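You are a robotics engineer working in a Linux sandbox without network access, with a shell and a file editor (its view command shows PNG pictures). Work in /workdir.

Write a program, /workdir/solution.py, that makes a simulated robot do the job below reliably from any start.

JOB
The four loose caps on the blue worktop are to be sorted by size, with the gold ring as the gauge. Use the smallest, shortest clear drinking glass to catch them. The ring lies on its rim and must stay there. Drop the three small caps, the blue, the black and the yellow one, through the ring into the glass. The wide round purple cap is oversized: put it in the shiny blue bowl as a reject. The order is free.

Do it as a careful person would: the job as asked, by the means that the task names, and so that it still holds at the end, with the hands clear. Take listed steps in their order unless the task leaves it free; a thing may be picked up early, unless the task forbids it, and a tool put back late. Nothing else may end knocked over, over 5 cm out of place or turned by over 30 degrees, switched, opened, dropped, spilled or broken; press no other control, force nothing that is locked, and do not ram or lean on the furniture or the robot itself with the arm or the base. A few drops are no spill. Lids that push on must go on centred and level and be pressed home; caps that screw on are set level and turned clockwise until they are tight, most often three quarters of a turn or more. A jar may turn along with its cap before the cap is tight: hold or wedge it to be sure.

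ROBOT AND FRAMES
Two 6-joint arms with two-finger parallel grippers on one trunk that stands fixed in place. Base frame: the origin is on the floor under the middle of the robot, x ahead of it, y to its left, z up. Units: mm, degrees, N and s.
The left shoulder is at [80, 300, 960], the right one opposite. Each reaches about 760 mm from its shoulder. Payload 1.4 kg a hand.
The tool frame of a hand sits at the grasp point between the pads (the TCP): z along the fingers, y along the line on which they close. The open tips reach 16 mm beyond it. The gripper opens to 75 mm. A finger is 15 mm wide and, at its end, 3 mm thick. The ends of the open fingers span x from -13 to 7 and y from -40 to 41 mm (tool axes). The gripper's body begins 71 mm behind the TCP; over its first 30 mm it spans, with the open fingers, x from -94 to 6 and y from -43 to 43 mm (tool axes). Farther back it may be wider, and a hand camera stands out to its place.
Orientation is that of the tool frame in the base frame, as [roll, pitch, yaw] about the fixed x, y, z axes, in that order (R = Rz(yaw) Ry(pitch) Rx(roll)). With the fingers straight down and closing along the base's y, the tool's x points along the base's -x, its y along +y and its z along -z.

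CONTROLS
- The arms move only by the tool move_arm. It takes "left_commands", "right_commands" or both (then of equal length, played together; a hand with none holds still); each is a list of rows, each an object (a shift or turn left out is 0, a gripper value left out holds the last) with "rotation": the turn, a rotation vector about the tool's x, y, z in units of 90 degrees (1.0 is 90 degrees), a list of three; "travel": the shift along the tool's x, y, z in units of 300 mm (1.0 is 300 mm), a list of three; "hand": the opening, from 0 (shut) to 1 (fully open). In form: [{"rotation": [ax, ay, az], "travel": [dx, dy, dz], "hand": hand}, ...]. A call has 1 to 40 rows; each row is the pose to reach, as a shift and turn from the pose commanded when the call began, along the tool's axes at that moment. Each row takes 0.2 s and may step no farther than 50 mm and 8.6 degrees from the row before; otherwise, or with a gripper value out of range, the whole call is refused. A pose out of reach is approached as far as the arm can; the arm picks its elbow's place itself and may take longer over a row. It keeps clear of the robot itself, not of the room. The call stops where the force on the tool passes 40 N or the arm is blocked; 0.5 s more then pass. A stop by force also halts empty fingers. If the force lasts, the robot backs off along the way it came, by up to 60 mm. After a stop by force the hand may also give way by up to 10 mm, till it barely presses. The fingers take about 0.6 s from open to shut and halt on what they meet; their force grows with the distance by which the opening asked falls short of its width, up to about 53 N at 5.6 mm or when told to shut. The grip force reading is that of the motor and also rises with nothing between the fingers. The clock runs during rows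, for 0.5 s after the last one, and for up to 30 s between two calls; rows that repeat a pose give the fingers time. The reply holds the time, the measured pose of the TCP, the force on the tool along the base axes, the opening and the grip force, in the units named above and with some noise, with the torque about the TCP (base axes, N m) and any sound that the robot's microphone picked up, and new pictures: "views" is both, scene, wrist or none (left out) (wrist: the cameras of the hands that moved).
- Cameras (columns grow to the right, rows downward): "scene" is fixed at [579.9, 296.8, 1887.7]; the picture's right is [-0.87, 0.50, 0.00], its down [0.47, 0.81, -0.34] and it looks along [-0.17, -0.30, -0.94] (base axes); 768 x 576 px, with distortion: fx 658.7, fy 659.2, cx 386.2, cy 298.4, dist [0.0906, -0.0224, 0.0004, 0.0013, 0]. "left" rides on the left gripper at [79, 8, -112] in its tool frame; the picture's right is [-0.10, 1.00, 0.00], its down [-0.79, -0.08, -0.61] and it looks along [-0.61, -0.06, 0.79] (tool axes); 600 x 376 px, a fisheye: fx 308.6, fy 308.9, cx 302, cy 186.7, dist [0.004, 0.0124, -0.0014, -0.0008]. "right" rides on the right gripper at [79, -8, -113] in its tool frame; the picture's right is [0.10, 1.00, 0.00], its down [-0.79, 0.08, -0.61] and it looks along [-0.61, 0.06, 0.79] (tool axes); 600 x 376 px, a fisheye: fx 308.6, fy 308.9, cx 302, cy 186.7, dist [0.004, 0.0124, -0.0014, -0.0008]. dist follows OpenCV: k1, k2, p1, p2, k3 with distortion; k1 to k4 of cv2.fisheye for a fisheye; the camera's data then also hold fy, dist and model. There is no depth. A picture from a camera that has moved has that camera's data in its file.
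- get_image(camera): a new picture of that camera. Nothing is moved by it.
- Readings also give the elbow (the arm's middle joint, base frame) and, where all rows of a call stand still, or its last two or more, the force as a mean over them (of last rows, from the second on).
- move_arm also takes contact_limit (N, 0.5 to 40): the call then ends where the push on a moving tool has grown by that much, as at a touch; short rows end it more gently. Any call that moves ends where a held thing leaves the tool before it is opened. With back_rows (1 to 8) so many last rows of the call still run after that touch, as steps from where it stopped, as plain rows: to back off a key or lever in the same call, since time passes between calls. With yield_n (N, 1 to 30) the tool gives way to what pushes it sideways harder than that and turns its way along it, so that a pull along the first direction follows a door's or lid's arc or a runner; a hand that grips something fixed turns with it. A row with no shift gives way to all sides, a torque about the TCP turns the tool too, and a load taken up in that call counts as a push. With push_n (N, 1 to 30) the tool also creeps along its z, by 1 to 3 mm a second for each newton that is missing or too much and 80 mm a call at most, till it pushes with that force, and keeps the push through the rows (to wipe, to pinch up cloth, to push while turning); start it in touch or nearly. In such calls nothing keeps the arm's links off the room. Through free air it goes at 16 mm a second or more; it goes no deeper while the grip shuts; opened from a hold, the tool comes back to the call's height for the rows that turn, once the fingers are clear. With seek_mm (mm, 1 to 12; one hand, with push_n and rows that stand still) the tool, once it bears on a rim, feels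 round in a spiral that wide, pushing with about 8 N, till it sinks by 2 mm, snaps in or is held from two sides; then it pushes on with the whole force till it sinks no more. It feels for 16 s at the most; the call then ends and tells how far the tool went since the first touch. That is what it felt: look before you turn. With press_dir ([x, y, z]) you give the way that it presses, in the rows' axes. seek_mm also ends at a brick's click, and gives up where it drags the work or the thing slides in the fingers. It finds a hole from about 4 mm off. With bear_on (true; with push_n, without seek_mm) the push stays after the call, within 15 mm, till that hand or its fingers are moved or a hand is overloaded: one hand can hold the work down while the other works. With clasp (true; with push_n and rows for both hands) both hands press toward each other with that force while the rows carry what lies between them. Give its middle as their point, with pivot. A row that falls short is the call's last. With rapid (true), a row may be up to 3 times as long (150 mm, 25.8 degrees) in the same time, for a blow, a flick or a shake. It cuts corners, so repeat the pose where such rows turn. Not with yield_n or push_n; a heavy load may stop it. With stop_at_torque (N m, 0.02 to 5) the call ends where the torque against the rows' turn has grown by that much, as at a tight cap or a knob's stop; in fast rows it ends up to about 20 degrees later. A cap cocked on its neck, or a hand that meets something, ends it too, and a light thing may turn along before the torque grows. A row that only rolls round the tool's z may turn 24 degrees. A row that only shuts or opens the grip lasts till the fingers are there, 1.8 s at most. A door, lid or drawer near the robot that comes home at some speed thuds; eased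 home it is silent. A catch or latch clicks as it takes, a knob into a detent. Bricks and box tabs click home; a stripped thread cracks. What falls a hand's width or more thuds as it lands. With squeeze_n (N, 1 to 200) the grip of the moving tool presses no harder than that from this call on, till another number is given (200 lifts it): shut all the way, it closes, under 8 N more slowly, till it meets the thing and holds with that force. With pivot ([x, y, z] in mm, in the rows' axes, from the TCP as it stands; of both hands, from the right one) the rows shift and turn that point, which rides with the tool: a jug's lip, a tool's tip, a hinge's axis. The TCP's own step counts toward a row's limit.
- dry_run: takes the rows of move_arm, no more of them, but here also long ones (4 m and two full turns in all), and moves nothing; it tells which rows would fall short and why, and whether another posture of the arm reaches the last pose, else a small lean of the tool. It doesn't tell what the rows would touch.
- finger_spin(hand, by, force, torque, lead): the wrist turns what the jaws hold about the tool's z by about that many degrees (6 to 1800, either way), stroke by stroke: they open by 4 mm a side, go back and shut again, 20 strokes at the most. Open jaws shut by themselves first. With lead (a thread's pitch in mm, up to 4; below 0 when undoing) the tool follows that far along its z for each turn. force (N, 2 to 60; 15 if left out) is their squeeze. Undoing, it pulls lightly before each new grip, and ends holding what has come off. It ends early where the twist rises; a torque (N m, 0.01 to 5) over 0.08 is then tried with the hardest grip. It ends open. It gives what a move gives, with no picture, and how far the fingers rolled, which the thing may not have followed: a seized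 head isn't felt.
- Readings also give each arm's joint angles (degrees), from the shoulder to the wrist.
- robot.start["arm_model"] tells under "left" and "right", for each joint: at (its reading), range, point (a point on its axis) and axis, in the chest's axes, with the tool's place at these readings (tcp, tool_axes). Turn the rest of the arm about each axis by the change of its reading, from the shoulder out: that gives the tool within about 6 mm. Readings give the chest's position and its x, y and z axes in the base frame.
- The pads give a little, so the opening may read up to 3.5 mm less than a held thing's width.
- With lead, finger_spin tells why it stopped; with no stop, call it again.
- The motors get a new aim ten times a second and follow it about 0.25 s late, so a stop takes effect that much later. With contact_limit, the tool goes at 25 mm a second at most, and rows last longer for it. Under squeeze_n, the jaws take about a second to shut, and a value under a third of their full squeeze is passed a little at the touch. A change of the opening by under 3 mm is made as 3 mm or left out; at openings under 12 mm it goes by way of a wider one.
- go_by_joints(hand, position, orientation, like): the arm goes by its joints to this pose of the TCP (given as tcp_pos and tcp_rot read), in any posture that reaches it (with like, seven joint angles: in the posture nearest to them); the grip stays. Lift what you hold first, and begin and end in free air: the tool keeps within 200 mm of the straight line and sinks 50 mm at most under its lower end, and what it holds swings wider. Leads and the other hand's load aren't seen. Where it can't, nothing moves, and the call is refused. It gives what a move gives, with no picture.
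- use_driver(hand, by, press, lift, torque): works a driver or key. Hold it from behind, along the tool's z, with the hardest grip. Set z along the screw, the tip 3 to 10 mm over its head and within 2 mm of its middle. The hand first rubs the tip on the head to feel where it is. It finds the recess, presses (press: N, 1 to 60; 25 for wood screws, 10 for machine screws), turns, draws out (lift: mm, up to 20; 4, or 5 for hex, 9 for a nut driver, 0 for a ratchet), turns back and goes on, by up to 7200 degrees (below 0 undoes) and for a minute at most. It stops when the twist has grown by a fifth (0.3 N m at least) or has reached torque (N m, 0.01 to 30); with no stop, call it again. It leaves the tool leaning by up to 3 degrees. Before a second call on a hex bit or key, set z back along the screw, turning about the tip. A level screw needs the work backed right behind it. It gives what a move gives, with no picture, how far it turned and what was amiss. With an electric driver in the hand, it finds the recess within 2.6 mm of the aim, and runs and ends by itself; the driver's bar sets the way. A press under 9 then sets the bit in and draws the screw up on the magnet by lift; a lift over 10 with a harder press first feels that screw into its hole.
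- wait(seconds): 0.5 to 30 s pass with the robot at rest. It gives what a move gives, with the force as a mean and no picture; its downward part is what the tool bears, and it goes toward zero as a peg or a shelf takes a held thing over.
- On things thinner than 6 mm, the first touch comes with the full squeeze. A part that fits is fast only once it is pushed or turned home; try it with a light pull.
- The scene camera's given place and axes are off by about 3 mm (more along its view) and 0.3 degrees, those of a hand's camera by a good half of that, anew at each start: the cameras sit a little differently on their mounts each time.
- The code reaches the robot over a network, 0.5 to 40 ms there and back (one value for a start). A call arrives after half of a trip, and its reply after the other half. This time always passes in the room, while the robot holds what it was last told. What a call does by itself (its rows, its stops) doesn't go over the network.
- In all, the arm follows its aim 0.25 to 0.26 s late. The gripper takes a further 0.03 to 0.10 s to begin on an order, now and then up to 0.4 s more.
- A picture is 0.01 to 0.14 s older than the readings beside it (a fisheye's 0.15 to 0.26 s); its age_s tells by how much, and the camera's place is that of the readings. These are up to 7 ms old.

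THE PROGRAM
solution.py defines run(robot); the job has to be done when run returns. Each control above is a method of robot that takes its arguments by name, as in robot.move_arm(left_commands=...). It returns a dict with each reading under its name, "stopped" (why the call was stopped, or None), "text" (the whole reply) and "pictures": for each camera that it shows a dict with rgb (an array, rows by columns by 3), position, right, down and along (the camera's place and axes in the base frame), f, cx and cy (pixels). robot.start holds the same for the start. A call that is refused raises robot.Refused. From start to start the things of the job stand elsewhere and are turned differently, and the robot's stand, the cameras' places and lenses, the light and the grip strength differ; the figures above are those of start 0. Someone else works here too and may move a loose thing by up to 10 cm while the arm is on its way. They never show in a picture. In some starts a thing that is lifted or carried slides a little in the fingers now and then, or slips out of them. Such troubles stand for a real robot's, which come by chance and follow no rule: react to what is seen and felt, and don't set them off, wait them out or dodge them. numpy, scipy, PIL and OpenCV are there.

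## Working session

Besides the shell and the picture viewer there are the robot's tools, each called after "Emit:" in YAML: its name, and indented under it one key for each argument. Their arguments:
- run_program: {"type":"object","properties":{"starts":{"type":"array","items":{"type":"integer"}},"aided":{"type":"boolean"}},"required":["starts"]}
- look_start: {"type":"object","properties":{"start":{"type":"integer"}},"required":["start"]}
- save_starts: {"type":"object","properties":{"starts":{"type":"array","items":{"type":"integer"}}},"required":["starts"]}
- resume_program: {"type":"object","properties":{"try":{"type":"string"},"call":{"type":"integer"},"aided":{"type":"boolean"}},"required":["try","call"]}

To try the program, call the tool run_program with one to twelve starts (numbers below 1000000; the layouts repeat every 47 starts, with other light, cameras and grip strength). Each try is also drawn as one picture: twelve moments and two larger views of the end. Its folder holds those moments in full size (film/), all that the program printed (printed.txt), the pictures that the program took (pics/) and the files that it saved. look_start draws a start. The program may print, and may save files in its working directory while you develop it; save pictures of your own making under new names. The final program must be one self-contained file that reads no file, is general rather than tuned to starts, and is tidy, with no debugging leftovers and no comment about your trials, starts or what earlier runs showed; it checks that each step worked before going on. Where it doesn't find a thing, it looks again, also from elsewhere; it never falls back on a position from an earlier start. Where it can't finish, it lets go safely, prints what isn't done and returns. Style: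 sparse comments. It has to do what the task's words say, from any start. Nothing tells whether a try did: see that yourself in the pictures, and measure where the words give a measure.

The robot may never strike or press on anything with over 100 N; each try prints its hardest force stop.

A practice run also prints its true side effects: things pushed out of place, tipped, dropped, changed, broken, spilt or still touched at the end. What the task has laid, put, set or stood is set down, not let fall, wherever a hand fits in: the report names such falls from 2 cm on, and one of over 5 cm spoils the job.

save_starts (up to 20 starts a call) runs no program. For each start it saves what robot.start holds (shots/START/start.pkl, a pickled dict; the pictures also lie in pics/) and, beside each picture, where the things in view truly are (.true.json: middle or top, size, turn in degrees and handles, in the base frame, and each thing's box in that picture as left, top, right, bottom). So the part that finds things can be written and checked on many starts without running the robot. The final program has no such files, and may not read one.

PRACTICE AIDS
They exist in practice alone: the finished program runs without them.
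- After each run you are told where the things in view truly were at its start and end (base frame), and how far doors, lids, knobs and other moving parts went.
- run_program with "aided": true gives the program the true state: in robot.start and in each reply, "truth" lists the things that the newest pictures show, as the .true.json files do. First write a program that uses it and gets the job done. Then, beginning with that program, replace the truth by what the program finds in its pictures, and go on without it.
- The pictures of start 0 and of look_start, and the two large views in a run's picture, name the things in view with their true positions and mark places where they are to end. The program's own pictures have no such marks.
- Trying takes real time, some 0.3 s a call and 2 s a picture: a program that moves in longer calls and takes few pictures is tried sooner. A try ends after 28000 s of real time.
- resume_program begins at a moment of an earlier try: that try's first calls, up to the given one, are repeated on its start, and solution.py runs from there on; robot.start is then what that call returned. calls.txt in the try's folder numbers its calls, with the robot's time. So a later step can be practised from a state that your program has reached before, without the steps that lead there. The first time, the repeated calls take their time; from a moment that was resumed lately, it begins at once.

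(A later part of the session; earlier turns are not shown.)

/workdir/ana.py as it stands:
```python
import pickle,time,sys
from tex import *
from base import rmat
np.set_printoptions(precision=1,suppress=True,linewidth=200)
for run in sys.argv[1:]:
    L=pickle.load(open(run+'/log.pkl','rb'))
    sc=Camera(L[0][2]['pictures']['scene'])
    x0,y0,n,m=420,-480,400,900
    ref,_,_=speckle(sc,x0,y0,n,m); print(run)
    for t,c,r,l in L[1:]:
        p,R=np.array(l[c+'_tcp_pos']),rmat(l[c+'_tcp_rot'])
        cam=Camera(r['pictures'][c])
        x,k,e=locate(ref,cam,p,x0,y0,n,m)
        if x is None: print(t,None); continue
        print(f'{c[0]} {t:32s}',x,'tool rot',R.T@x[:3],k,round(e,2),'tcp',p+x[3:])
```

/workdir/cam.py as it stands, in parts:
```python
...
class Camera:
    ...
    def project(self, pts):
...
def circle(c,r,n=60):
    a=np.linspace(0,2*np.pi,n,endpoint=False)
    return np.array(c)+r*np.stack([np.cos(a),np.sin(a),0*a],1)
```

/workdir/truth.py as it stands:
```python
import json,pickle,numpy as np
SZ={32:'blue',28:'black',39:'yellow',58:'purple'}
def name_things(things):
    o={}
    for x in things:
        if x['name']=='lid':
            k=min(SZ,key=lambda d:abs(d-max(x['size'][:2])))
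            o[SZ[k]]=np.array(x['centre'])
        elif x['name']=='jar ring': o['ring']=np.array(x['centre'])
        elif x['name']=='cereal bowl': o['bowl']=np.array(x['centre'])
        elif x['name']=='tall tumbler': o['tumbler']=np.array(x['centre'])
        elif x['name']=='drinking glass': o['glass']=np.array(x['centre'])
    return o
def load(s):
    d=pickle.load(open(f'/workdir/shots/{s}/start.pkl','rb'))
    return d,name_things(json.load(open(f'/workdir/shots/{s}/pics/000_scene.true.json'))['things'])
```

Emit:
run_program:
  starts: [1,18,33]
  aided: true

```text
start 1: the program ran to its end; ended at 116 s after 111 calls; force stops 0; side effects: none; picture: runs/006_start1/film.png
truly, at the start (base frame, mm): lid middle [640.0, -140.0, 923.0], turned -180.0 degrees; glass top [573.0, -30.0, 921.0], turned -32.0 degrees; lid middle [560.0, -150.0, 923.0], turned -180.0 degrees; lid middle [590.0, -220.0, 923.0], turned -180.0 degrees; lid middle [550.0, 90.0, 934.0], turned -180.0 degrees; breakfast bowl top [636.0, 213.0, 920.0], turned 95.0 degrees; jar ring middle [573.0, -30.0, 1012.0], turned -32.0 degrees; cereal bowl middle [636.0, 213.0, 942.0], turned 95.0 degrees; jar gripper middle [620.0, -452.0, 927.0], turned -120.0 degrees; tall tumbler middle [650.0, -350.0, 994.0], turned -180.0 degrees; blue leaflet middle [680.0, 428.0, 914.0], its own corners [[850.0, 491.0, 914.0], [510.0, 490.0, 914.0], [510.0, 366.0, 914.0], [850.0, 366.0, 914.0]], 100% lying open; drinking glass middle [573.0, -30.0, 959.0], turned -32.0 degrees; cross screwdriver middle [550.0, -610.0, 929.0], turned -96.0 degrees; stapler arm middle [736.0, 425.0, 957.0], turned to -0.0 degrees (shut 0.0, open 6.0); narrow drawer middle [713.0, -461.0,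 764.0], slid to 0.0 (shut 0.0, open 354.0); snack box middle [780.0, -342.0, 934.0], turned 180.0 degrees
truly, at the end (base frame, mm): lid middle [640.0, -140.0, 923.0], turned -180.0 degrees; glass top [573.0, -30.0, 921.0], turned -32.0 degrees; lid middle [560.0, -150.0, 923.0], turned -180.0 degrees; lid middle [590.0, -220.0, 923.0], turned -180.0 degrees; lid middle [550.0, 90.0, 934.0], turned -180.0 degrees; breakfast bowl top [636.0, 213.0, 920.0], turned 95.0 degrees; jar ring middle [573.0, -30.0, 1012.0], turned -32.0 degrees; cereal bowl middle [636.0, 213.0, 942.0], turned 95.0 degrees; drinking glass middle [573.0, -30.0, 959.0], turned -32.0 degrees; tall tumbler middle [650.0, -350.0, 994.0], turned -180.0 degrees; candy wrapper middle [785.0, 110.0, 915.0], its own corners [[811.0, 179.0, 914.0], [726.0, 156.0, 914.0], [757.0, 41.0, 914.0], [843.0, 64.0, 914.0]], 100% lying open; jar gripper middle [620.0, -452.0, 927.0], turned -120.0 degrees; tool battery middle [795.0, 322.0, 943.0], turned -172.0 degrees; blue leaflet middle [680.0, 428.0, 914.0], its own corners [[850.0, 491.0, 914.0], [510.0, 490.0, 914.0], [510.0, 366.0, 914.0], [850.0, 366.0, 914.0]], 100% lying open; stapler arm middle [736.0, 425.0, 957.0], turned to -0.0 degrees (shut 0.0, open 6.0); cross screwdriver middle [550.0, -610.0, 929.0], turned -96.0 degrees
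truly, parts that move: stapler arm turns from 0 (shut) to 6 (open) degrees: -0 at the start, -0 to -0 on the way, -0 at the end; narrow drawer slides from 0 (shut) to 354 (open) mm: 0 at the start, 0 to 0 on the way, 0 at the end; coffee maker pod lid turns from 0 (shut) to 95 (open) degrees: -0 at the start, -0 to -0 on the way, -0 at the end; coffee maker filter lid turns from 0 (shut) to 95 (open) degrees: -0 at the start, -0 to -0 on the way, -0 at the end; wide drawer slides from 0 (shut) to 354 (open) mm: 0 at the start, 0 to 0 on the way, 0 at the end; air fryer heat dial turns from 0 (shut) to 270 (open) degrees: 0 at the start, 0 to 0 on the way, 0 at the end
8.6, 29.7, 90.4, 0.4] None
    settle [[1.3, 0.1, 2.8], [1.3, 0.1, 2.8]]
right goal [ 500. -290. 1060.] err [0.4 2.2 0. ] [ 0.1 -0.4  0.3] F [-1.1, -0.2, -2.3] J [1.7, 22.1, 0.0, 62.0, 65.5, 90.7, 1.3] None
right goal [ 530. -290.  960.] err [-1.4 -3.8  9.2] [-0.  -1.  -0.2] F [0.8, 0.7, 1.1] J [0.9, 24.7, 0.0, 79.6, 44.7, 90.6, 0.9] None
right goal [ 530. -290.  945.] err [ 0.8 -1.9  1.3] [-0.1 -0.  -0. ] F [-0.4, -0.9, 0.7] J [1.1, 26.4, 0.0, 82.0, 41.6, 90.6, 1.0] None
right goal [ 530. -290.  940.] err [-0.5 -1.1 -0.9] [-0.   0.1  0. ] F [0.8, -1.0, 1.2] J [1.2, 26.4, 0.0, 83.5, 40.2, 90.6, 1.1] None
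right goal [ 530. -290.  937.] err [-0.6 -0.7 -0.5] [-0.   0.1  0. ] F [1.5, -1.0, 1.6] J [1.3, 26.4, 0.0, 84.1, 39.6, 90.7, 1.1] None
right goal [ 530. -290.  934.] err [0.5 0.2 1.9] [ 0.  0. -0.] F [1.6, -1.7, 3.4] J [1.4, 26.5, 0.0, 84.2, 39.3, 90.7, 1.2] None
right goal [ 530. -290.  931.] err [0.4 0.2 4.6] [-0.  -0.5  0. ] F [2.7, -0.7, 6.0] J [1.4, 26.1, 0.0, 85.0, 38.4, 90.7, 1.2] None
right goal [ 530. -290.  928.] err [0.1 0.2 7.1] [-0.  -0.7  0. ] F [0.3, -0.4, 7.9] J [1.4, 25.9, 0.0, 85.5, 37.9, 90.7, 1.2] None
right goal [ 500. -290. 1048.] err [  1.9   3.7 -22.8] [-0.   2.2  0.3] F [-3.8, -0.6, -5.0] J [1.9, 22.9, 0.0, 68.2, 61.1, 90.8, 1.4] None
right goal [ 380 -300 1100] err [ 3.  -1.8  1.4] [ 0.1 -0.7 -0.4] F [3.3, 0.4, 2.3] J [-0.4, -2.2, 0.0, 81.0, 70.6, 90.0, 0.1] None
left goal [ 520.  150. 1060.] err [3.  3.6 3.9] [ 0.1 -0.8  0.9] F [-2.8, 0.8, -1.4] J [17.5, 28.7, 0.0, 53.4, 62.2, 89.4, -1.6] None
left goal [ 520.  150. 1060.] err [ 2.  -0.4  1.8] [ 0.1 -0.5  0.2] F [-3.1, 1.2, -2.0] J [17.9, 28.9, 0.0, 53.4, 62.3, 89.1, -1.8] None
left goal [ 540.  120. 1020.] err [-1.7 -3.7 -8.5] [ 0.4  1.5 -1. ] F [3.7, -1.6, 1.1] J [21.0, 23.9, 0.0, 76.5, 36.1, 89.8, 0.0] None
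left goal [ 540.  120. 1020.] err [-0.6 -1.  -2.1] [-0.   0.3 -0.3] F [3.5, -1.2, 1.6] J [20.7, 23.0, 0.0, 77.0, 35.3, 90.2, 0.4] None
left goal [ 600.  200. 1060.] err [-2.6  1.7  9.7] [-0.4 -1.6  0.1] F [-4.8, -0.1, -3.1] J [10.5, 25.0, 0.0, 67.7, 33.8, 90.4, 0.5] None
left goal [ 600.  200. 1060.] err [-0.4  0.6 -0.3] [-0.1  0.1  0.2] F [-4.7, -0.2, -2.9] J [10.6, 26.7, 0.0, 66.3, 35.0, 90.6, 0.6] None
left goal [ 520.  150. 1060.] err [ 1.3  1.6 -5.4] [0.3 0.8 1.1] F [-2.9, 0.0, -2.5] J [11.6, 23.6, 0.0, 66.1, 52.7, 64.7, -28.4] None
left goal [ 520.  150. 1060.] err [ 0.7 -0.2 -3. ] [-0.   0.3 -0.3] F [0.4, -0.5, -1.2] J [11.6, 23.6, 0.0, 65.8, 53.0, 63.7, -29.4] None

start 18: the program ran to its end; ended at 125 s after 115 calls; force stops 0; side effects: none; picture: runs/006_start18/film.png
truly, at the start (base frame, mm): lid middle [640.0, -190.0, 923.0], turned -180.0 degrees; glass top [645.0, 16.0, 921.0], turned -80.0 degrees; lid middle [560.0, -200.0, 923.0], turned -180.0 degrees; lid middle [590.0, -270.0, 923.0], turned -180.0 degrees; lid middle [550.0, 40.0, 934.0], turned -180.0 degrees; breakfast bowl top [554.0, 170.0, 920.0], turned -175.0 degrees; jar ring middle [645.0, 16.0, 1012.0], turned -80.0 degrees; cereal bowl middle [554.0, 170.0, 942.0], turned -175.0 degrees; tall tumbler middle [650.0, -400.0, 994.0], turned -180.0 degrees; blue leaflet middle [680.0, 378.0, 914.0], its own corners [[850.0, 441.0, 914.0], [510.0, 440.0, 914.0], [510.0, 316.0, 914.0], [850.0, 316.0, 914.0]], 100% lying open; jar gripper middle [620.0, -502.0, 927.0], turned -120.0 degrees; stapler arm middle [736.0, 375.0, 957.0], turned to -0.0 degrees (shut 0.0, open 6.0); stapler middle [750.0, 375.0, 935.0], turned -90.0 degrees; cross screwdriver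 middle [550.0, -660.0, 929.0], turned -96.0 degrees; drinking glass middle [645.0, 16.0, 959.0], turned -80.0 degrees; wide drawer middle [711.0, -119.0, 761.0], slid to 0.0 (shut 0.0, open 354.0)
truly, at the end (base frame, mm): lid middle [640.0, -190.0, 923.0], turned -180.0 degrees; glass top [645.0, 16.0, 921.0], turned -80.0 degrees; lid middle [560.0, -200.0, 923.0], turned -180.0 degrees; lid middle [590.0, -270.0, 923.0], turned -180.0 degrees; lid middle [550.0, 40.0, 934.0], turned -180.0 degrees; breakfast bowl top [554.0, 170.0, 920.0], turned -175.0 degrees; jar ring middle [645.0, 16.0, 1012.0], turned -80.0 degrees; cereal bowl middle [554.0, 170.0, 942.0], turned -175.0 degrees; drinking glass middle [645.0, 16.0, 959.0], turned -80.0 degrees; blue leaflet middle [680.0, 378.0, 914.0], its own corners [[850.0, 441.0, 914.0], [510.0, 440.0, 914.0], [510.0, 316.0, 914.0], [850.0, 316.0, 914.0]], 100% lying open; candy wrapper middle [785.0, 60.0, 915.0], its own corners [[811.0, 129.0, 914.0], [726.0, 106.0, 914.0], [757.0, -9.0, 914.0], [843.0, 14.0, 914.0]], 100% lying open; tall tumbler middle [650.0, -400.0, 994.0], turned -180.0 degrees; tool battery middle [795.0, 272.0, 943.0], turned -172.0 degrees; stapler arm middle [736.0, 375.0, 957.0], turned to -0.0 degrees (shut 0.0, open 6.0); stapler middle [750.0, 375.0, 935.0], turned -90.0 degrees; jar gripper middle [620.0, -502.0, 927.0], turned -120.0 degrees
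truly, parts that move: stapler arm turns from 0 (shut) to 6 (open) degrees: -0 at the start, -0 to -0 on the way, -0 at the end; wide drawer slides from 0 (shut) to 354 (open) mm: 0 at the start, 0 to 0 on the way, 0 at the end; coffee maker pod lid turns from 0 (shut) to 95 (open) degrees: -0 at the start, -0 to -0 on the way, -0 at the end; coffee maker filter lid turns from 0 (shut) to 95 (open) degrees: -0 at the start, -0 to -0 on the way, -0 at the end; air fryer basket slides from 0 (shut) to 180 (open) mm: 0 at the start, 0 to 0 on the way, 0 at the end; narrow drawer slides from 0 (shut) to 354 (open) mm: 0 at the start, 0 to 0 on the way, 0 at the end; air fryer heat dial turns from 0 (shut) to 270 (open) degrees: 0 at the start, 0 to 0 on the way, 0 at the end
.0] J [-5.5, 26.8, 0.0, 81.5, 42.1, 87.1, -4.7] None
right goal [ 530. -340.  940.] err [-0.8 -0.6 -3.6] [0.1 0.1 0. ] F [0.8, 0.3, 1.2] J [-5.5, 26.8, 0.0, 83.6, 39.8, 87.2, -4.7] None
right goal [ 530. -340.  937.] err [-0.7 -0.4 -0.6] [0.1 0.1 0. ] F [-2.6, -0.6, -0.5] J [-5.5, 26.8, 0.0, 83.6, 39.8, 87.2, -4.7] None
right goal [ 530. -340.  934.] err [0.4 0.3 1.6] [ 0.1 -0.1  0.2] F [-1.8, 0.2, 0.8] J [-5.4, 26.9, 0.0, 83.6, 39.5, 87.2, -4.7] None
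right goal [ 530. -340.  931.] err [ 1.2 -0.2  2.4] [-0.3 -0.3 -0.2] F [-1.2, -0.2, 1.7] J [-5.3, 27.0, 0.0, 84.1, 38.7, 87.6, -4.5] None
right goal [ 530. -340.  928.] err [ 0.5 -0.2 -0.1] [-0.2  0.1 -0.2] F [1.0, -0.5, 2.1] J [-5.3, 27.4, 0.0, 84.7, 38.2, 87.6, -4.5] None
right goal [ 530. -340.  925.] err [ 1.  -0.4  2.1] [-0.2 -0.2 -0. ] F [3.3, 0.9, 5.3] J [-5.4, 27.2, 0.0, 85.2, 37.6, 87.4, -4.8] None
right goal [ 530. -340.  922.] err [ 0.9 -0.1  4.8] [-0.1 -0.6  0. ] F [2.8, -0.2, 7.0] J [-5.4, 26.9, 0.0, 85.9, 36.8, 87.3, -4.7] None
right goal [ 530. -340.  919.] err [ 0.8 -0.5  7. ] [-0.1 -0.8  0. ] F [-1.5, -0.1, 8.3] J [-5.5, 26.7, 0.0, 86.3, 36.3, 87.3, -4.7] None
right goal [ 500. -340. 1039.] err [ -0.5   1.4 -27.6] [ 0.3  2.8 -0.2] F [-0.9, 0.4, -3.3] J [-5.6, 22.7, 0.0, 71.5, 58.7, 87.2, -4.7] None
right goal [ 380 -300 1100] err [ 1.9 -4.1  7.7] [ 0.5 -0.9  0.6] F [0.3, -1.5, 0.2] J [-1.3, -2.0, 0.0, 79.3, 71.9, 88.6, -1.4] None
left goal [ 520.  150. 1060.] err [1.1 2.2 6.4] [-0.3 -0.6  0.6] F [-5.4, 2.9, -4.2] J [17.5, 28.5, 0.0, 53.2, 62.6, 88.9, -1.4] None
left goal [ 520.  150. 1060.] err [0.8 0.3 3.7] [-0.1 -0.4 -0.2] F [1.1, 0.2, 1.6] J [17.7, 28.7, 0.0, 53.3, 62.6, 88.5, -2.1] None
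left goal [ 540.  120. 1020.] err [ -1.9  -3.3 -10.6] [ 0.3  1.6 -0.5] F [6.0, -0.9, 1.4] J [21.0, 23.9, 0.0, 77.0, 35.7, 90.2, 0.5] None
left goal [ 540.  120. 1020.] err [-0.7 -1.2 -2.9] [ 0.1  0.4 -0.3] F [2.1, -0.8, 0.0] J [20.8, 23.0, 0.0, 77.1, 35.2, 90.4, 0.4] None
left goal [ 600.  200. 1060.] err [-5.1  1.  11.1] [-0.1 -1.4  0.1] F [-4.8, 0.3, -2.8] J [10.6, 24.6, 0.0, 67.8, 34.2, 90.6, 0.3] None
left goal [ 600.  200. 1060.] err [2.9 0.7 1.2] [-0.1 -0.4  0. ] F [-5.9, 0.1, -2.7] J [10.4, 27.2, 0.0, 65.6, 34.9, 90.3, 0.3] None
left goal [ 520.  150. 1060.] err [  3.8   1.1 -12.5] [0.4 1.3 1.1] F [3.2, -0.6, 0.9] J [11.6, 24.2, 0.0, 66.8, 51.8, 64.7, -28.3] None
left goal [ 520.  150. 1060.] err [-1.7  0.5 -1.5] [ 0.1  0.2 -0.4] F [0.2, -0.1, -1.6] J [11.6, 22.9, 0.0, 66.5, 52.9, 63.8, -29.6] None

start 33: the program ran to its end; ended at 124 s after 116 calls; force stops 0; side effects: none; picture: runs/006_start33/film.png
truly, at the start (base frame, mm): lid middle [590.0, -140.0, 923.0], turned -180.0 degrees; glass top [540.0, -54.0, 921.0], turned 87.0 degrees; lid middle [510.0, -150.0, 923.0], turned -180.0 degrees; lid middle [540.0, -220.0, 923.0], turned -180.0 degrees; lid middle [500.0, 90.0, 934.0], turned -180.0 degrees; breakfast bowl top [548.0, 266.0, 920.0], turned -129.0 degrees; jar ring middle [540.0, -54.0, 1012.0], turned 87.0 degrees; cereal bowl middle [548.0, 266.0, 942.0], turned -129.0 degrees; jar gripper middle [570.0, -452.0, 927.0], turned -120.0 degrees; tall tumbler middle [600.0, -350.0, 994.0], turned -180.0 degrees; drinking glass middle [540.0, -54.0, 959.0], turned 87.0 degrees; blue leaflet middle [630.0, 428.0, 914.0], its own corners [[800.0, 491.0, 914.0], [460.0, 490.0, 914.0], [460.0, 366.0, 914.0], [800.0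, 366.0, 914.0]], 100% lying open; cross screwdriver middle [500.0, -610.0, 929.0], turned -96.0 degrees; stapler arm middle [686.0, 425.0, 957.0], turned to -0.0 degrees (shut 0.0, open 6.0); narrow drawer middle [663.0, -461.0, 764.0], slid to 0.0 (shut 0.0, open 354.0); snack box middle [730.0, -342.0, 934.0], turned 180.0 degrees
truly, at the end (base frame, mm): lid middle [590.0, -140.0, 923.0], turned -180.0 degrees; glass top [540.0, -54.0, 921.0], turned 87.0 degrees; lid middle [510.0, -150.0, 923.0], turned -180.0 degrees; lid middle [540.0, -220.0, 923.0], turned -180.0 degrees; lid middle [500.0, 90.0, 934.0], turned -180.0 degrees; breakfast bowl top [548.0, 266.0, 920.0], turned -129.0 degrees; jar ring middle [540.0, -54.0, 1012.0], turned 87.0 degrees; cereal bowl middle [548.0, 266.0, 942.0], turned -129.0 degrees; drinking glass middle [540.0, -54.0, 959.0], turned 87.0 degrees; tall tumbler middle [600.0, -350.0, 994.0], turned -180.0 degrees; candy wrapper middle [735.0, 110.0, 915.0], its own corners [[761.0, 179.0, 914.0], [676.0, 156.0, 914.0], [707.0, 41.0, 914.0], [793.0, 64.0, 914.0]], 100% lying open; jar gripper middle [570.0, -452.0, 927.0], turned -120.0 degrees; tool battery middle [745.0, 322.0, 943.0], turned -172.0 degrees; blue leaflet middle [630.0, 428.0, 914.0], its own corners [[800.0, 491.0, 914.0], [460.0, 490.0, 914.0], [460.0, 366.0, 914.0], [800.0, 366.0, 914.0]], 100% lying open; stapler arm middle [686.0, 425.0, 957.0], turned to -0.0 degrees (shut 0.0, open 6.0); glass coffee pot middle [759.0, -99.0, 1006.0], turned -62.0 degrees
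truly, parts that move: stapler arm turns from 0 (shut) to 6 (open) degrees: -0 at the start, -0 to -0 on the way, -0 at the end; narrow drawer slides from 0 (shut) to 354 (open) mm: 0 at the start, 0 to 0 on the way, 0 at the end; coffee maker pod lid turns from 0 (shut) to 95 (open) degrees: -0 at the start, -0 to -0 on the way, -0 at the end; coffee maker filter lid turns from 0 (shut) to 95 (open) degrees: -0 at the start, -0 to -0 on the way, -0 at the end; wide drawer slides from 0 (shut) to 354 (open) mm: 0 at the start, 0 to 0 on the way, 0 at the end; air fryer heat dial turns from 0 (shut) to 270 (open) degrees: 0 at the start, 0 to 0 on the way, 0 at the end
  0.3  0.1] F [-1.7, 0.2, 0.4] J [1.5, 15.2, 0.0, 97.8, 37.3, 90.7, 1.3] None
right goal [ 480. -290.  940.] err [ 1.  -0.5 -0.3] [-0.  0.  0.] F [0.9, -0.3, 1.5] J [1.4, 15.6, 0.0, 98.3, 36.1, 90.7, 1.3] None
right goal [ 480. -290.  937.] err [-0.7  0.1 -1.2] [-0.   0.3  0.1] F [0.9, -0.8, 1.4] J [1.5, 15.6, 0.0, 99.1, 35.6, 90.7, 1.3] None
right goal [ 480. -290.  934.] err [0.4 0.  1.1] [-0.  0. -0.] F [2.5, 0.5, 2.2] J [1.5, 15.6, 0.0, 99.3, 35.1, 90.7, 1.3] None
right goal [ 480. -290.  931.] err [0.2 0.1 1.1] [-0.  -0.1  0. ] F [0.2, -0.1, 2.2] J [1.5, 15.6, 0.0, 100.0, 34.2, 90.7, 1.3] None
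right goal [ 480. -290.  928.] err [-0.6 -0.2  0.6] [-0.  -0.1  0. ] F [0.2, -0.9, 1.9] J [1.5, 15.6, 0.0, 100.9, 33.3, 90.7, 1.3] None
right goal [ 480. -290.  925.] err [-0.3 -0.4  2.8] [-0.  -0.2  0. ] F [-0.4, -0.4, 2.8] J [1.5, 15.6, 0.0, 101.0, 33.1, 90.7, 1.3] None
right goal [ 480. -290.  922.] err [-0.3 -0.1  5.6] [ 0.  -0.3 -0. ] F [1.8, -1.0, 8.5] J [1.5, 15.6, 0.0, 101.2, 32.9, 90.8, 1.3] None
right goal [ 480. -290.  919.] err [-0.2  0.1  8.3] [-0.1 -0.7 -0.1] F [-0.3, -1.0, 10.8] J [1.6, 15.3, 0.0, 101.8, 32.2, 90.9, 1.4] None
right goal [ 450. -290. 1039.] err [  1.8  -0.4 -28.2] [0.  2.1 0. ] F [-0.6, -0.1, -0.8] J [1.6, 10.3, 0.0, 88.0, 53.8, 90.8, 1.4] None
right goal [ 380 -300 1100] err [0.3 2.  1.3] [-0.3  0.4 -0.3] F [-0.3, 0.8, -2.6] J [0.6, -1.7, 0.0, 80.1, 72.0, 90.7, 0.7] None
left goal [ 520.  150. 1060.] err [0.4 0.6 6.4] [-0.3 -1.   0.7] F [-5.5, 1.7, -3.5] J [17.8, 28.0, 0.0, 54.0, 62.0, 89.1, -1.3] None
left goal [ 520.  150. 1060.] err [0.7 0.  2.5] [ 0.1 -0.5 -0.1] F [-2.6, 1.3, -2.3] J [17.8, 28.6, 0.0, 53.8, 62.2, 88.9, -2.0] None
left goal [ 540.  120. 1020.] err [ 0.4  0.  -9.2] [ 0.5  1.5 -0.5] F [4.7, -1.0, 1.6] J [20.5, 24.2, 0.0, 76.2, 36.2, 90.0, 0.1] None
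left goal [ 540.  120. 1020.] err [-0.8 -0.4 -1.6] [ 0.   0.2 -0.2] F [3.5, -0.3, 0.5] J [20.7, 22.8, 0.0, 77.3, 35.1, 90.3, 0.5] None
left goal [ 600.  200. 1060.] err [-3.  -0.5  6.1] [-0.2 -1.  -0.2] F [-11.0, 1.7, -4.8] J [10.7, 25.3, 0.0, 67.6, 34.0, 90.4, 0.4] None
left goal [ 600.  200. 1060.] err [1.2 0.  2. ] [-0.1 -0.1  0. ] F [-6.1, 0.3, -3.3] J [10.6, 27.2, 0.0, 65.3, 35.5, 90.4, 0.4] None
left goal [ 520.  150. 1060.] err [ 3.7  1.5 -7.2] [0.  0.6 1.1] F [1.0, 0.1, -0.5] J [11.6, 23.7, 0.0, 66.6, 51.7, 64.6, -28.3] None
left goal [ 520.  150. 1060.] err [-0.5  0.2 -3.3] [ 0.   0.6 -0. ] F [1.8, -0.2, -0.5] J [11.7, 23.3, 0.0, 66.1, 53.0, 63.9, -29.2] None
```

```bash
cd /workdir; sed -n 5,24p runs/006_start1/printed.txt | cut -c1-150; python3 ana.py runs/006_start1 runs/006_start18 runs/006_start33
```

```text
right goal [ 540. -200. 1060.] err [-2.9 -2.7  7.3] [ 0.3 -1.1 -0.2] F [-6.5, -1.8, -4.5] J [11.4, 28.9, 0.0, 52.4, 62.6, 89.8, -0.2] None
    settle [[-2.9, -2.6, 7.3], [-2.9, -2.6, 7.4], [-2.8, -2.6, 7.4], [-2.8, -2.5, 7.4]]
right goal [ 540. -200. 1060.] err [ 0.8  1.  -2. ] [-0.   0.1  0.1] F [-3.3, -1.6, -2.3] J [11.8, 31.0, 0.0, 50.8, 63.3, 89.9, -0.2] None
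    settle [[0.8, 1.0, -2.0], [0.8, 1.1, -2.0]]
right goal [ 540. -200. 1000.] err [ 3.2  1.4 -6.1] [-0.2  1.1  0.1] F [5.7, 0.0, 2.2] J [11.8, 28.3, 0.0, 69.7, 48.1, 89.9, -0.2] None
    settle [[3.2, 1.4, -6.1], [3.2, 1.5, -6.1], [3.1, 1.5, -6.1], [3.1, 1.5, -6.2]]
right goal [ 540. -200. 1000.] err [ 0.3  0.7 -0.3] [-0.1 -0.1  0. ] F [9.9, 1.9, 4.0] J [11.8, 26.5, 0.0, 71.5, 46.9, 90.0, -0.2] None
    settle [[0.2, 0.6, -0.4], [0.2, 0.6, -0.4]]
right goal [ 540. -200. 1060.] err [-4.4 -0.5  7.9] [ 0.2 -1.3  0. ] F [-5.0, -1.8, -4.2] J [11.8, 28.4, 0.0, 53.2, 62.1, 89.9, -0.2] None
    settle [[-4.4, -0.5, 8.0], [-4.3, -0.4, 8.0], [-4.3, -0.4, 8.0], [-4.3, -0.4, 8.1]]
right goal [ 540. -200. 1060.] err [ 0.2 -0.4 -0.9] [-0.1  0.1 -0.1] F [1.6, 0.3, 0.1] J [11.7, 30.9, 0.0, 50.7, 63.5, 89.9, -0.2] None
    settle [[0.1, -0.2, -1.1], [0.1, -0.2, -1.1]]
right goal [ 540. -240. 1060.] err [ 1.5 -0.3 -6.9] [-0.3  1.3 -0. ] F [6.1, 0.9, 2.9] J [6.4, 30.3, 0.0, 52.7, 63.5, 86.9, -4.6] None
    settle [[1.5, -0.3, -6.9], [1.4, -0.4, -6.8], [1.4, -0.4, -6.8], [1.4, -0.4, -6.8]]
right goal [ 540. -240. 1060.] err [-0.4 -0.3  0.5] [-0.2 -0.  -0. ] F [6.1, 1.1, 2.0] J [6.5, 28.7, 0.0, 53.9, 62.5, 86.9, -4.6] None
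    settle [[-0.4, -0.3, 0.5], [-0.4, -0.3, 0.5]]
right goal [ 540. -200. 1060.] err [-1.1  0.2  8.8] [ 0.6 -1.1  0.4] F [-8.0, -1.8, -4.9] J [11.6, 29.8, 0.0, 50.7, 63.3, 89.1, -0.5] None
    settle [[-1.1, 0.2, 8.9], [-1.0, 0.3, 8.9], [-1.0, 0.3, 8.9], [-1.0, 0.3, 8.9]]
right goal [ 540. -200. 1060.] err [ 0.4 -1.2  0.3] [-0.  -0.3 -0.1] F [2.1, -0.6, 2.1] J [11.6, 30.4, 0.0, 51.4, 62.9, 89.9, -0.3] None
    settle [[0.4, -1.2, 0.1], [0.4, -1.2, 0.1]]
runs/006_start1
r [ 540. -200. 1060.]12,35         [-4.7  1.2  0.7  2.9 -0.2 -5.1] tool rot [ 3.1  2.1 -3.1] 394 0.13 tcp [ 543.7 -199.1 1052.9]
r [ 540. -200. 1000.]12,35         [-4.7  1.3  0.8  3.1  0.4 -6. ] tool rot [ 3.1  2.2 -3.2] 384 0.14 tcp [ 543.3 -199.   993.6]
r [ 540. -200. 1060.]12,35         [-4.7  1.2  0.9  2.8  1.1 -5.3] tool rot [ 3.1  2.1 -3.2] 399 0.12 tcp [ 542.9 -199.1 1053.6]
r [ 540. -240. 1060.]12,35         [-4.5  1.6  1.   2.7  2.2 -6.4] tool rot [ 2.8  2.5 -3.2] 421 0.13 tcp [ 542.3 -238.1 1054.1]
r [ 540. -200. 1060.]12,35         [-4.7  1.1  0.8  3.  -0.1 -5.4] tool rot [ 3.1  2.1 -3.1] 391 0.11 tcp [ 543.4 -201.3 1054.7]
r [ 540. -200. 1060.]45,45         [  1.8  -1.2   1.5  -0.5 -13.6 -13.9] tool rot [-1.3 -2.2 -0.8] 50 1.21 tcp [ 540.7 -214.  1042.4]
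r [ 540. -200. 1060.]-10,45        [-4.9  1.5  0.3  2.4 -0.  -4.5] tool rot [ 3.5  0.6 -3.8] 345 0.13 tcp [ 541.6 -199.3 1055.7]
r [ 600. -160. 1090.]14,55         [  3.7  -6.1   1.  -15.4 -24.1 -34.7] tool rot [-2.  -6.8  1.2] 16 0.61 tcp [ 585.9 -183.7 1055.4]
r [ 600. -160. 1060.]14,55         [-4.5  1.3 -0.6  4.2  3.3 -9.5] tool rot [ 2.8  2.4 -3. ] 103 0.18 tcp [ 605.5 -156.6 1053.3]
r touch960                         [-4.3  2.1  1.3  2.   4.2 -4.8] tool rot [ 3.   2.1 -3.3] 337 0.13 tcp [ 530.6 -289.6  964.4]
r touch940                         [-4.3  2.1  1.2  1.9  1.9 -4.8] tool rot [ 3.1  2.1 -3.1] 227 0.1 tcp [ 531.4 -289.2  934.3]
r touch928                         [-4.3  2.   1.1  1.5  1.9 -3.9] tool rot [ 3.1  2.  -3.1] 221 0.1 tcp [ 531.6 -287.9  931.2]
l [ 520.  150. 1060.]-20,35        [ 2.7 -0.5 -4.9  4.4  4.  -0.9] tool rot [0.6 0.4 5.6] 340 0.21 tcp [ 526.4  153.6 1060.9]
l [ 540.  120. 1020.]-20,45        [-0.3  0.8 -4.9  4.5  9.5  1.5] tool rot [3.8 0.7 3. ] 50 0.86 tcp [ 543.9  128.5 1019.4]
l [ 600.  200. 1060.]-10,52        [ 3.9 -0.3 -4.4  3.3  1.7 -2. ] tool rot [1.  0.4 5.8] 156 0.15 tcp [ 602.9  202.3 1057.7]
l [ 520.  150. 1060.]-50,45        [ 2.  -2.3 -4.3  6.2  3.6 -0.4] tool rot [0.8 0.1 5.2] 220 0.23 tcp [ 526.9  153.4 1056.6]
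runs/006_start18
r [ 540. -200. 1060.]12,35         [-0.6 -2.1 -0.9 -1.9  4.5  4.6] tool rot [ 1.4 -1.9  0.1] 462 0.14 tcp [ 538.8 -195.5 1066.4]
r [ 540. -200. 1000.]12,35         [-0.6 -2.  -0.7 -2.1  5.1  4.6] tool rot [ 1.3 -1.9 -0. ] 456 0.17 tcp [ 538.1 -194.2 1003.6]
r [ 540. -200. 1060.]12,35         [-0.6 -2.1 -0.7 -2.3  5.5  4.5] tool rot [ 1.2 -1.9  0. ] 478 0.15 tcp [ 537.4 -194.6 1063.9]
r [ 540. -240. 1060.]12,35         [-0.8 -1.9 -0.6 -1.8  6.4  4.1] tool rot [ 1.3 -1.7 -0.2] 467 0.14 tcp [ 538.8 -232.6 1063.3]
r [ 540. -200. 1060.]12,35         [-0.6 -2.1 -0.7 -2.4  4.9  4.6] tool rot [ 1.3 -2.   0. ] 475 0.15 tcp [ 537.4 -196.7 1063.8]
r [ 540. -200. 1060.]45,45         [-0.8 -1.6 -0.6 -3.9  4.8  3.6] tool rot [ 1.6 -0.6 -0.8] 290 0.17 tcp [ 535.8 -195.  1061.4]
r [ 540. -200. 1060.]-10,45        [-0.3 -2.3 -0.8 -2.8  5.4  6.1] tool rot [ 0.5 -2.3  0.6] 360 0.15 tcp [ 537.7 -195.1 1066.7]
r [ 600. -160. 1090.]14,55         [-0.1 -1.8 -0.7 -4.2  7.7  5.8] tool rot [ 0.9 -1.7 -0.1] 102 0.15 tcp [ 596.8 -152.4 1096.5]
r [ 600. -160. 1060.]14,55         [-0.1 -1.9 -0.8 -5.   7.1  5.5] tool rot [ 1.  -1.8  0. ] 112 0.2 tcp [ 594.2 -152.6 1067.1]
r touch960                         [-1.1 -1.9 -0.5 -0.3  4.4  4.5] tool rot [ 1.2 -1.9 -0.1] 382 0.15 tcp [ 529.8 -336.4  969.9]
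r touch940                         [-1.  -1.8 -0.5 -0.3  4.4  4.5] tool rot [ 1.2 -1.8 -0.1] 224 0.16 tcp [ 528.9 -336.2  940.9]
r touch925                         [-1.1 -1.8 -0.7 -0.3  3.8  4.9] tool rot [ 1.3 -1.8  0. ] 194 0.17 tcp [ 530.7 -336.6  932. ]
r touch919                         [-1.1 -1.9 -0.6 -0.3  3.8  5.5] tool rot [ 1.2 -1.9  0. ] 190 0.17 tcp [ 530.5 -336.7  931.5]
l [ 520.  150. 1060.]-20,35        [ 1.3  1.7 -1.6  0.4 -1.2 -7. ] tool rot [0.4 2.1 1.7] 563 0.16 tcp [ 521.2  149.1 1056.7]
l [ 540.  120. 1020.]-20,45        [ 1.8  1.7 -1.9  0.5 -2.3 -8.6] tool rot [0.6 2.3 2.1] 295 0.17 tcp [ 539.8  116.5 1008.5]
l [ 600.  200. 1060.]-10,52        [ 1.7  1.9 -1.8  0.7 -3.9 -7.8] tool rot [0.6 2.2 2.2] 245 0.15 tcp [ 603.6  196.8 1053.4]
l [ 520.  150. 1060.]-50,45        [ 0.9  1.1 -1.4 -1.4 -3.5 -6.5] tool rot [1.2 1.4 0.8] 290 0.16 tcp [ 516.9  147.  1052. ]
runs/006_start33
r [ 540. -200. 1060.]12,35         [-0.  -1.2  0.1  5.1 -0.9  2.7] tool rot [ 0.2 -1.2 -0.3] 320 0.14 tcp [ 546.1 -200.8 1062.1]
r [ 540. -200. 1000.]12,35         [-0.1 -1.2  0.2  5.2 -0.8  2.1] tool rot [ 0.2 -1.1 -0.4] 354 0.14 tcp [ 545.  -200.5 1000.1]
r [ 540. -200. 1060.]12,35         [-0.1 -1.2  0.3  4.9  0.1  2.6] tool rot [ 0.1 -1.2 -0.4] 310 0.14 tcp [ 544.5 -200.1 1063.3]
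r [ 540. -240. 1060.]12,35         [-0.1 -1.2  0.4  4.8  0.9  2.1] tool rot [ 0.1 -1.1 -0.5] 332 0.13 tcp [ 544.9 -238.7 1060.2]
r [ 540. -200. 1060.]12,35         [-0.  -1.2  0.2  5.2 -0.5  2.7] tool rot [ 0.1 -1.2 -0.3] 313 0.13 tcp [ 544.6 -202.3 1065.5]
r [ 540. -200. 1060.]45,45         [ 0.  -1.2  0.4  4.5  1.3  2.6] tool rot [ 0.3 -0.8 -0.9] 227 0.19 tcp [ 545.2 -199.2 1058.1]
r [ 540. -200. 1060.]-10,45        [ 0.  -0.8  0.3  4.9 -1.4  3.8] tool rot [-0.3 -0.8 -0.1] 212 0.16 tcp [ 544.2 -202.1 1063.2]
r [ 600. -160. 1090.]14,55         [-0.2 -1.2  0.4  2.9  1.8  4.1] tool rot [-0.  -1.1 -0.6] 81 0.28 tcp [ 605.  -157.  1094.4]
r [ 600. -160. 1060.]14,55         [ 3.4  0.3  0.   4.5 -8.3 -4.6] tool rot [-1.9 -0.5  2.8] 57 0.87 tcp [ 604.2 -169.  1055.2]
r touch960                         [-0.  -1.3  0.2  5.3 -2.   2.6] tool rot [-0.1 -1.3 -0.2] 311 0.12 tcp [ 483.2 -291.7  971.7]
r touch940                         [-0.1 -1.3  0.2  5.5 -1.5  2.4] tool rot [-0.1 -1.3 -0.2] 207 0.11 tcp [ 486.5 -292.   942.1]
r touch925                         [-0.1 -1.3  0.2  5.5 -1.6  2.5] tool rot [-0.  -1.3 -0.2] 177 0.14 tcp [ 485.2 -292.   930.3]
r touch919                         [-0.  -1.4  0.2  5.3 -1.7  3.4] tool rot [-0.1 -1.4 -0.2] 169 0.14 tcp [ 485.1 -291.6  930.7]
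r touch919                         [-0.  -1.4  0.2  5.3 -1.7  3.4] tool rot [-0.1 -1.4 -0.2] 169 0.14 tcp [ 485.1 -291.6  930.7]
l [ 520.  150. 1060.]-20,35        [-1.2  2.5  3.  -0.8  2.4 -2.8] tool rot [-0.1  2.  -3.6] 533 0.17 tcp [ 519.9  152.4 1059.7]
l [ 540.  120. 1020.]-20,45        [-1.4  2.8  2.5 -0.9  3.  -5.8] tool rot [-0.1  2.2 -3.3] 401 0.17 tcp [ 538.3  122.6 1012.6]
l [ 600.  200. 1060.]-10,52        [-2.3  2.6  1.7 -1.1 -1.5 -5.4] tool rot [ 0.3  2.1 -3.2] 329 0.15 tcp [ 600.1  198.5 1056.6]
l [ 520.  150. 1060.]-50,45        [-1.1  3.9  2.7 -1.5  4.  -4.3] tool rot [ 0.7  1.7 -4.5] 419 0.17 tcp [ 518.   154.2 1052.4]
```

```bash
cd /workdir; python3 - <<'E'
import cv2,numpy as np
from cam import *
from truth import *
np.set_printoptions(precision=2,suppress=True,linewidth=200)
S={}
prof=[];bp=[]
for s in range(60):
    d,o=load(s); cam=Camera(d['pictures']['scene'])
    L=np.log(cv2.GaussianBlur(cam.rgb.astype(np.float32),(0,0),.7)+8)
    def samp(P,L=L):
        uv=cam.project(P).astype(np.float32).reshape(-1,1,2); return cv2.remap(L,uv[...,0],uv[...,1],1,borderValue=np.nan)[:,0]
    gx,gy=np.meshgrid(np.arange(-120,100,8)+o['blue'][0],np.arange(-300,300,8.))
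    w=np.nanmedian(samp(np.dstack([gx,gy,gx*0+914]).reshape(-1,3)),0)
    S.setdefault('table',[]).append([w.mean(),w[0]-w[2],w[1]-(w[0]+w[2])/2])
    f=lambda c:[c.mean(),c[0]-c[2],c[1]-(c[0]+c[2])/2]
    for k,z,r in(('blue',932,5),('black',932,4),('yellow',932,7),('purple',954,15),('bowl',950,52)):
        S.setdefault(k,[]).append(f(np.median(samp(circle([*o[k][:2],z],r)),0)-w))
    S.setdefault('floor',[]).append(f(np.nanmedian(samp(circle([o['blue'][0]-230,0,914],30)),0)-w))
    F=L[...,0]-L[...,2]
    best=max(((samp(circle([o['ring'][0]+dx,o['ring'][1]+dy,1020],33),F).mean()-samp(circle([o['ring'][0]+dx,o['ring'][1]+dy,1020],41),F).mean()*.5-samp(circle([o['ring'][0]+dx,o['ring'][1]+dy,1020],25),F).mean()*.5,dx,dy) for dx in np.arange(-14,14.1,.7) for dy in np.arange(-14,14.1,.7)))
    c=[o['ring'][0]+best[1],o['ring'][1]+best[2],1020]
    S.setdefault('ring',[]).append(f(np.median(samp(circle(c,33)),0)-w))
    prof.append([np.median(samp(circle(c,r),L[...,1])) for r in np.arange(24,42,1.)])
for k,v in S.items():
    v=np.array(v); print(k,'lum,warm,green  min',v.min(0),'med',np.median(v,0),'max',v.max(0))
p=np.mean(prof,0); print(np.c_[np.arange(24,42,1.),p-p[-1]].T)
E
```

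```text
table lum,warm,green  min [ 4.08 -0.23 -0.07] med [ 4.55 -0.09 -0.03] max [4.81 0.11 0.01]
blue lum,warm,green  min [-0.18 -0.76 -0.13] med [-0.08 -0.66 -0.07] max [ 0.03 -0.28 -0.05]
black lum,warm,green  min [-0.55  0.15 -0.01] med [-0.43  0.2   0.  ] max [-0.09  0.34  0.02]
yellow lum,warm,green  min [0.14 1.2  0.33] med [0.24 1.55 0.49] max [0.38 1.73 0.58]
purple lum,warm,green  min [-0.17 -0.19 -0.53] med [-0.09 -0.13 -0.44] max [-0.02 -0.1  -0.37]
bowl lum,warm,green  min [-0.83 -1.08 -0.08] med [-0.63 -0.97 -0.  ] max [-0.33 -0.64  0.03]
floor lum,warm,green  min [-0.74  0.13 -0.04] med [0.53 0.54 0.06] max [0.85 0.72 0.08]
ring lum,warm,green  min [0.05 0.54 0.11] med [0.27 0.61 0.13] max [0.34 0.69 0.16]
[[24.   25.   26.   27.   28.   29.   30.   31.   32.   33.   34.   35.   36.   37.   38.   39.   40.   41.  ]
 [ 0.1   0.09  0.08  0.07  0.09  0.17  0.27  0.32  0.34  0.35  0.35  0.33  0.26  0.14  0.03 -0.01 -0.01  0.  ]]
```

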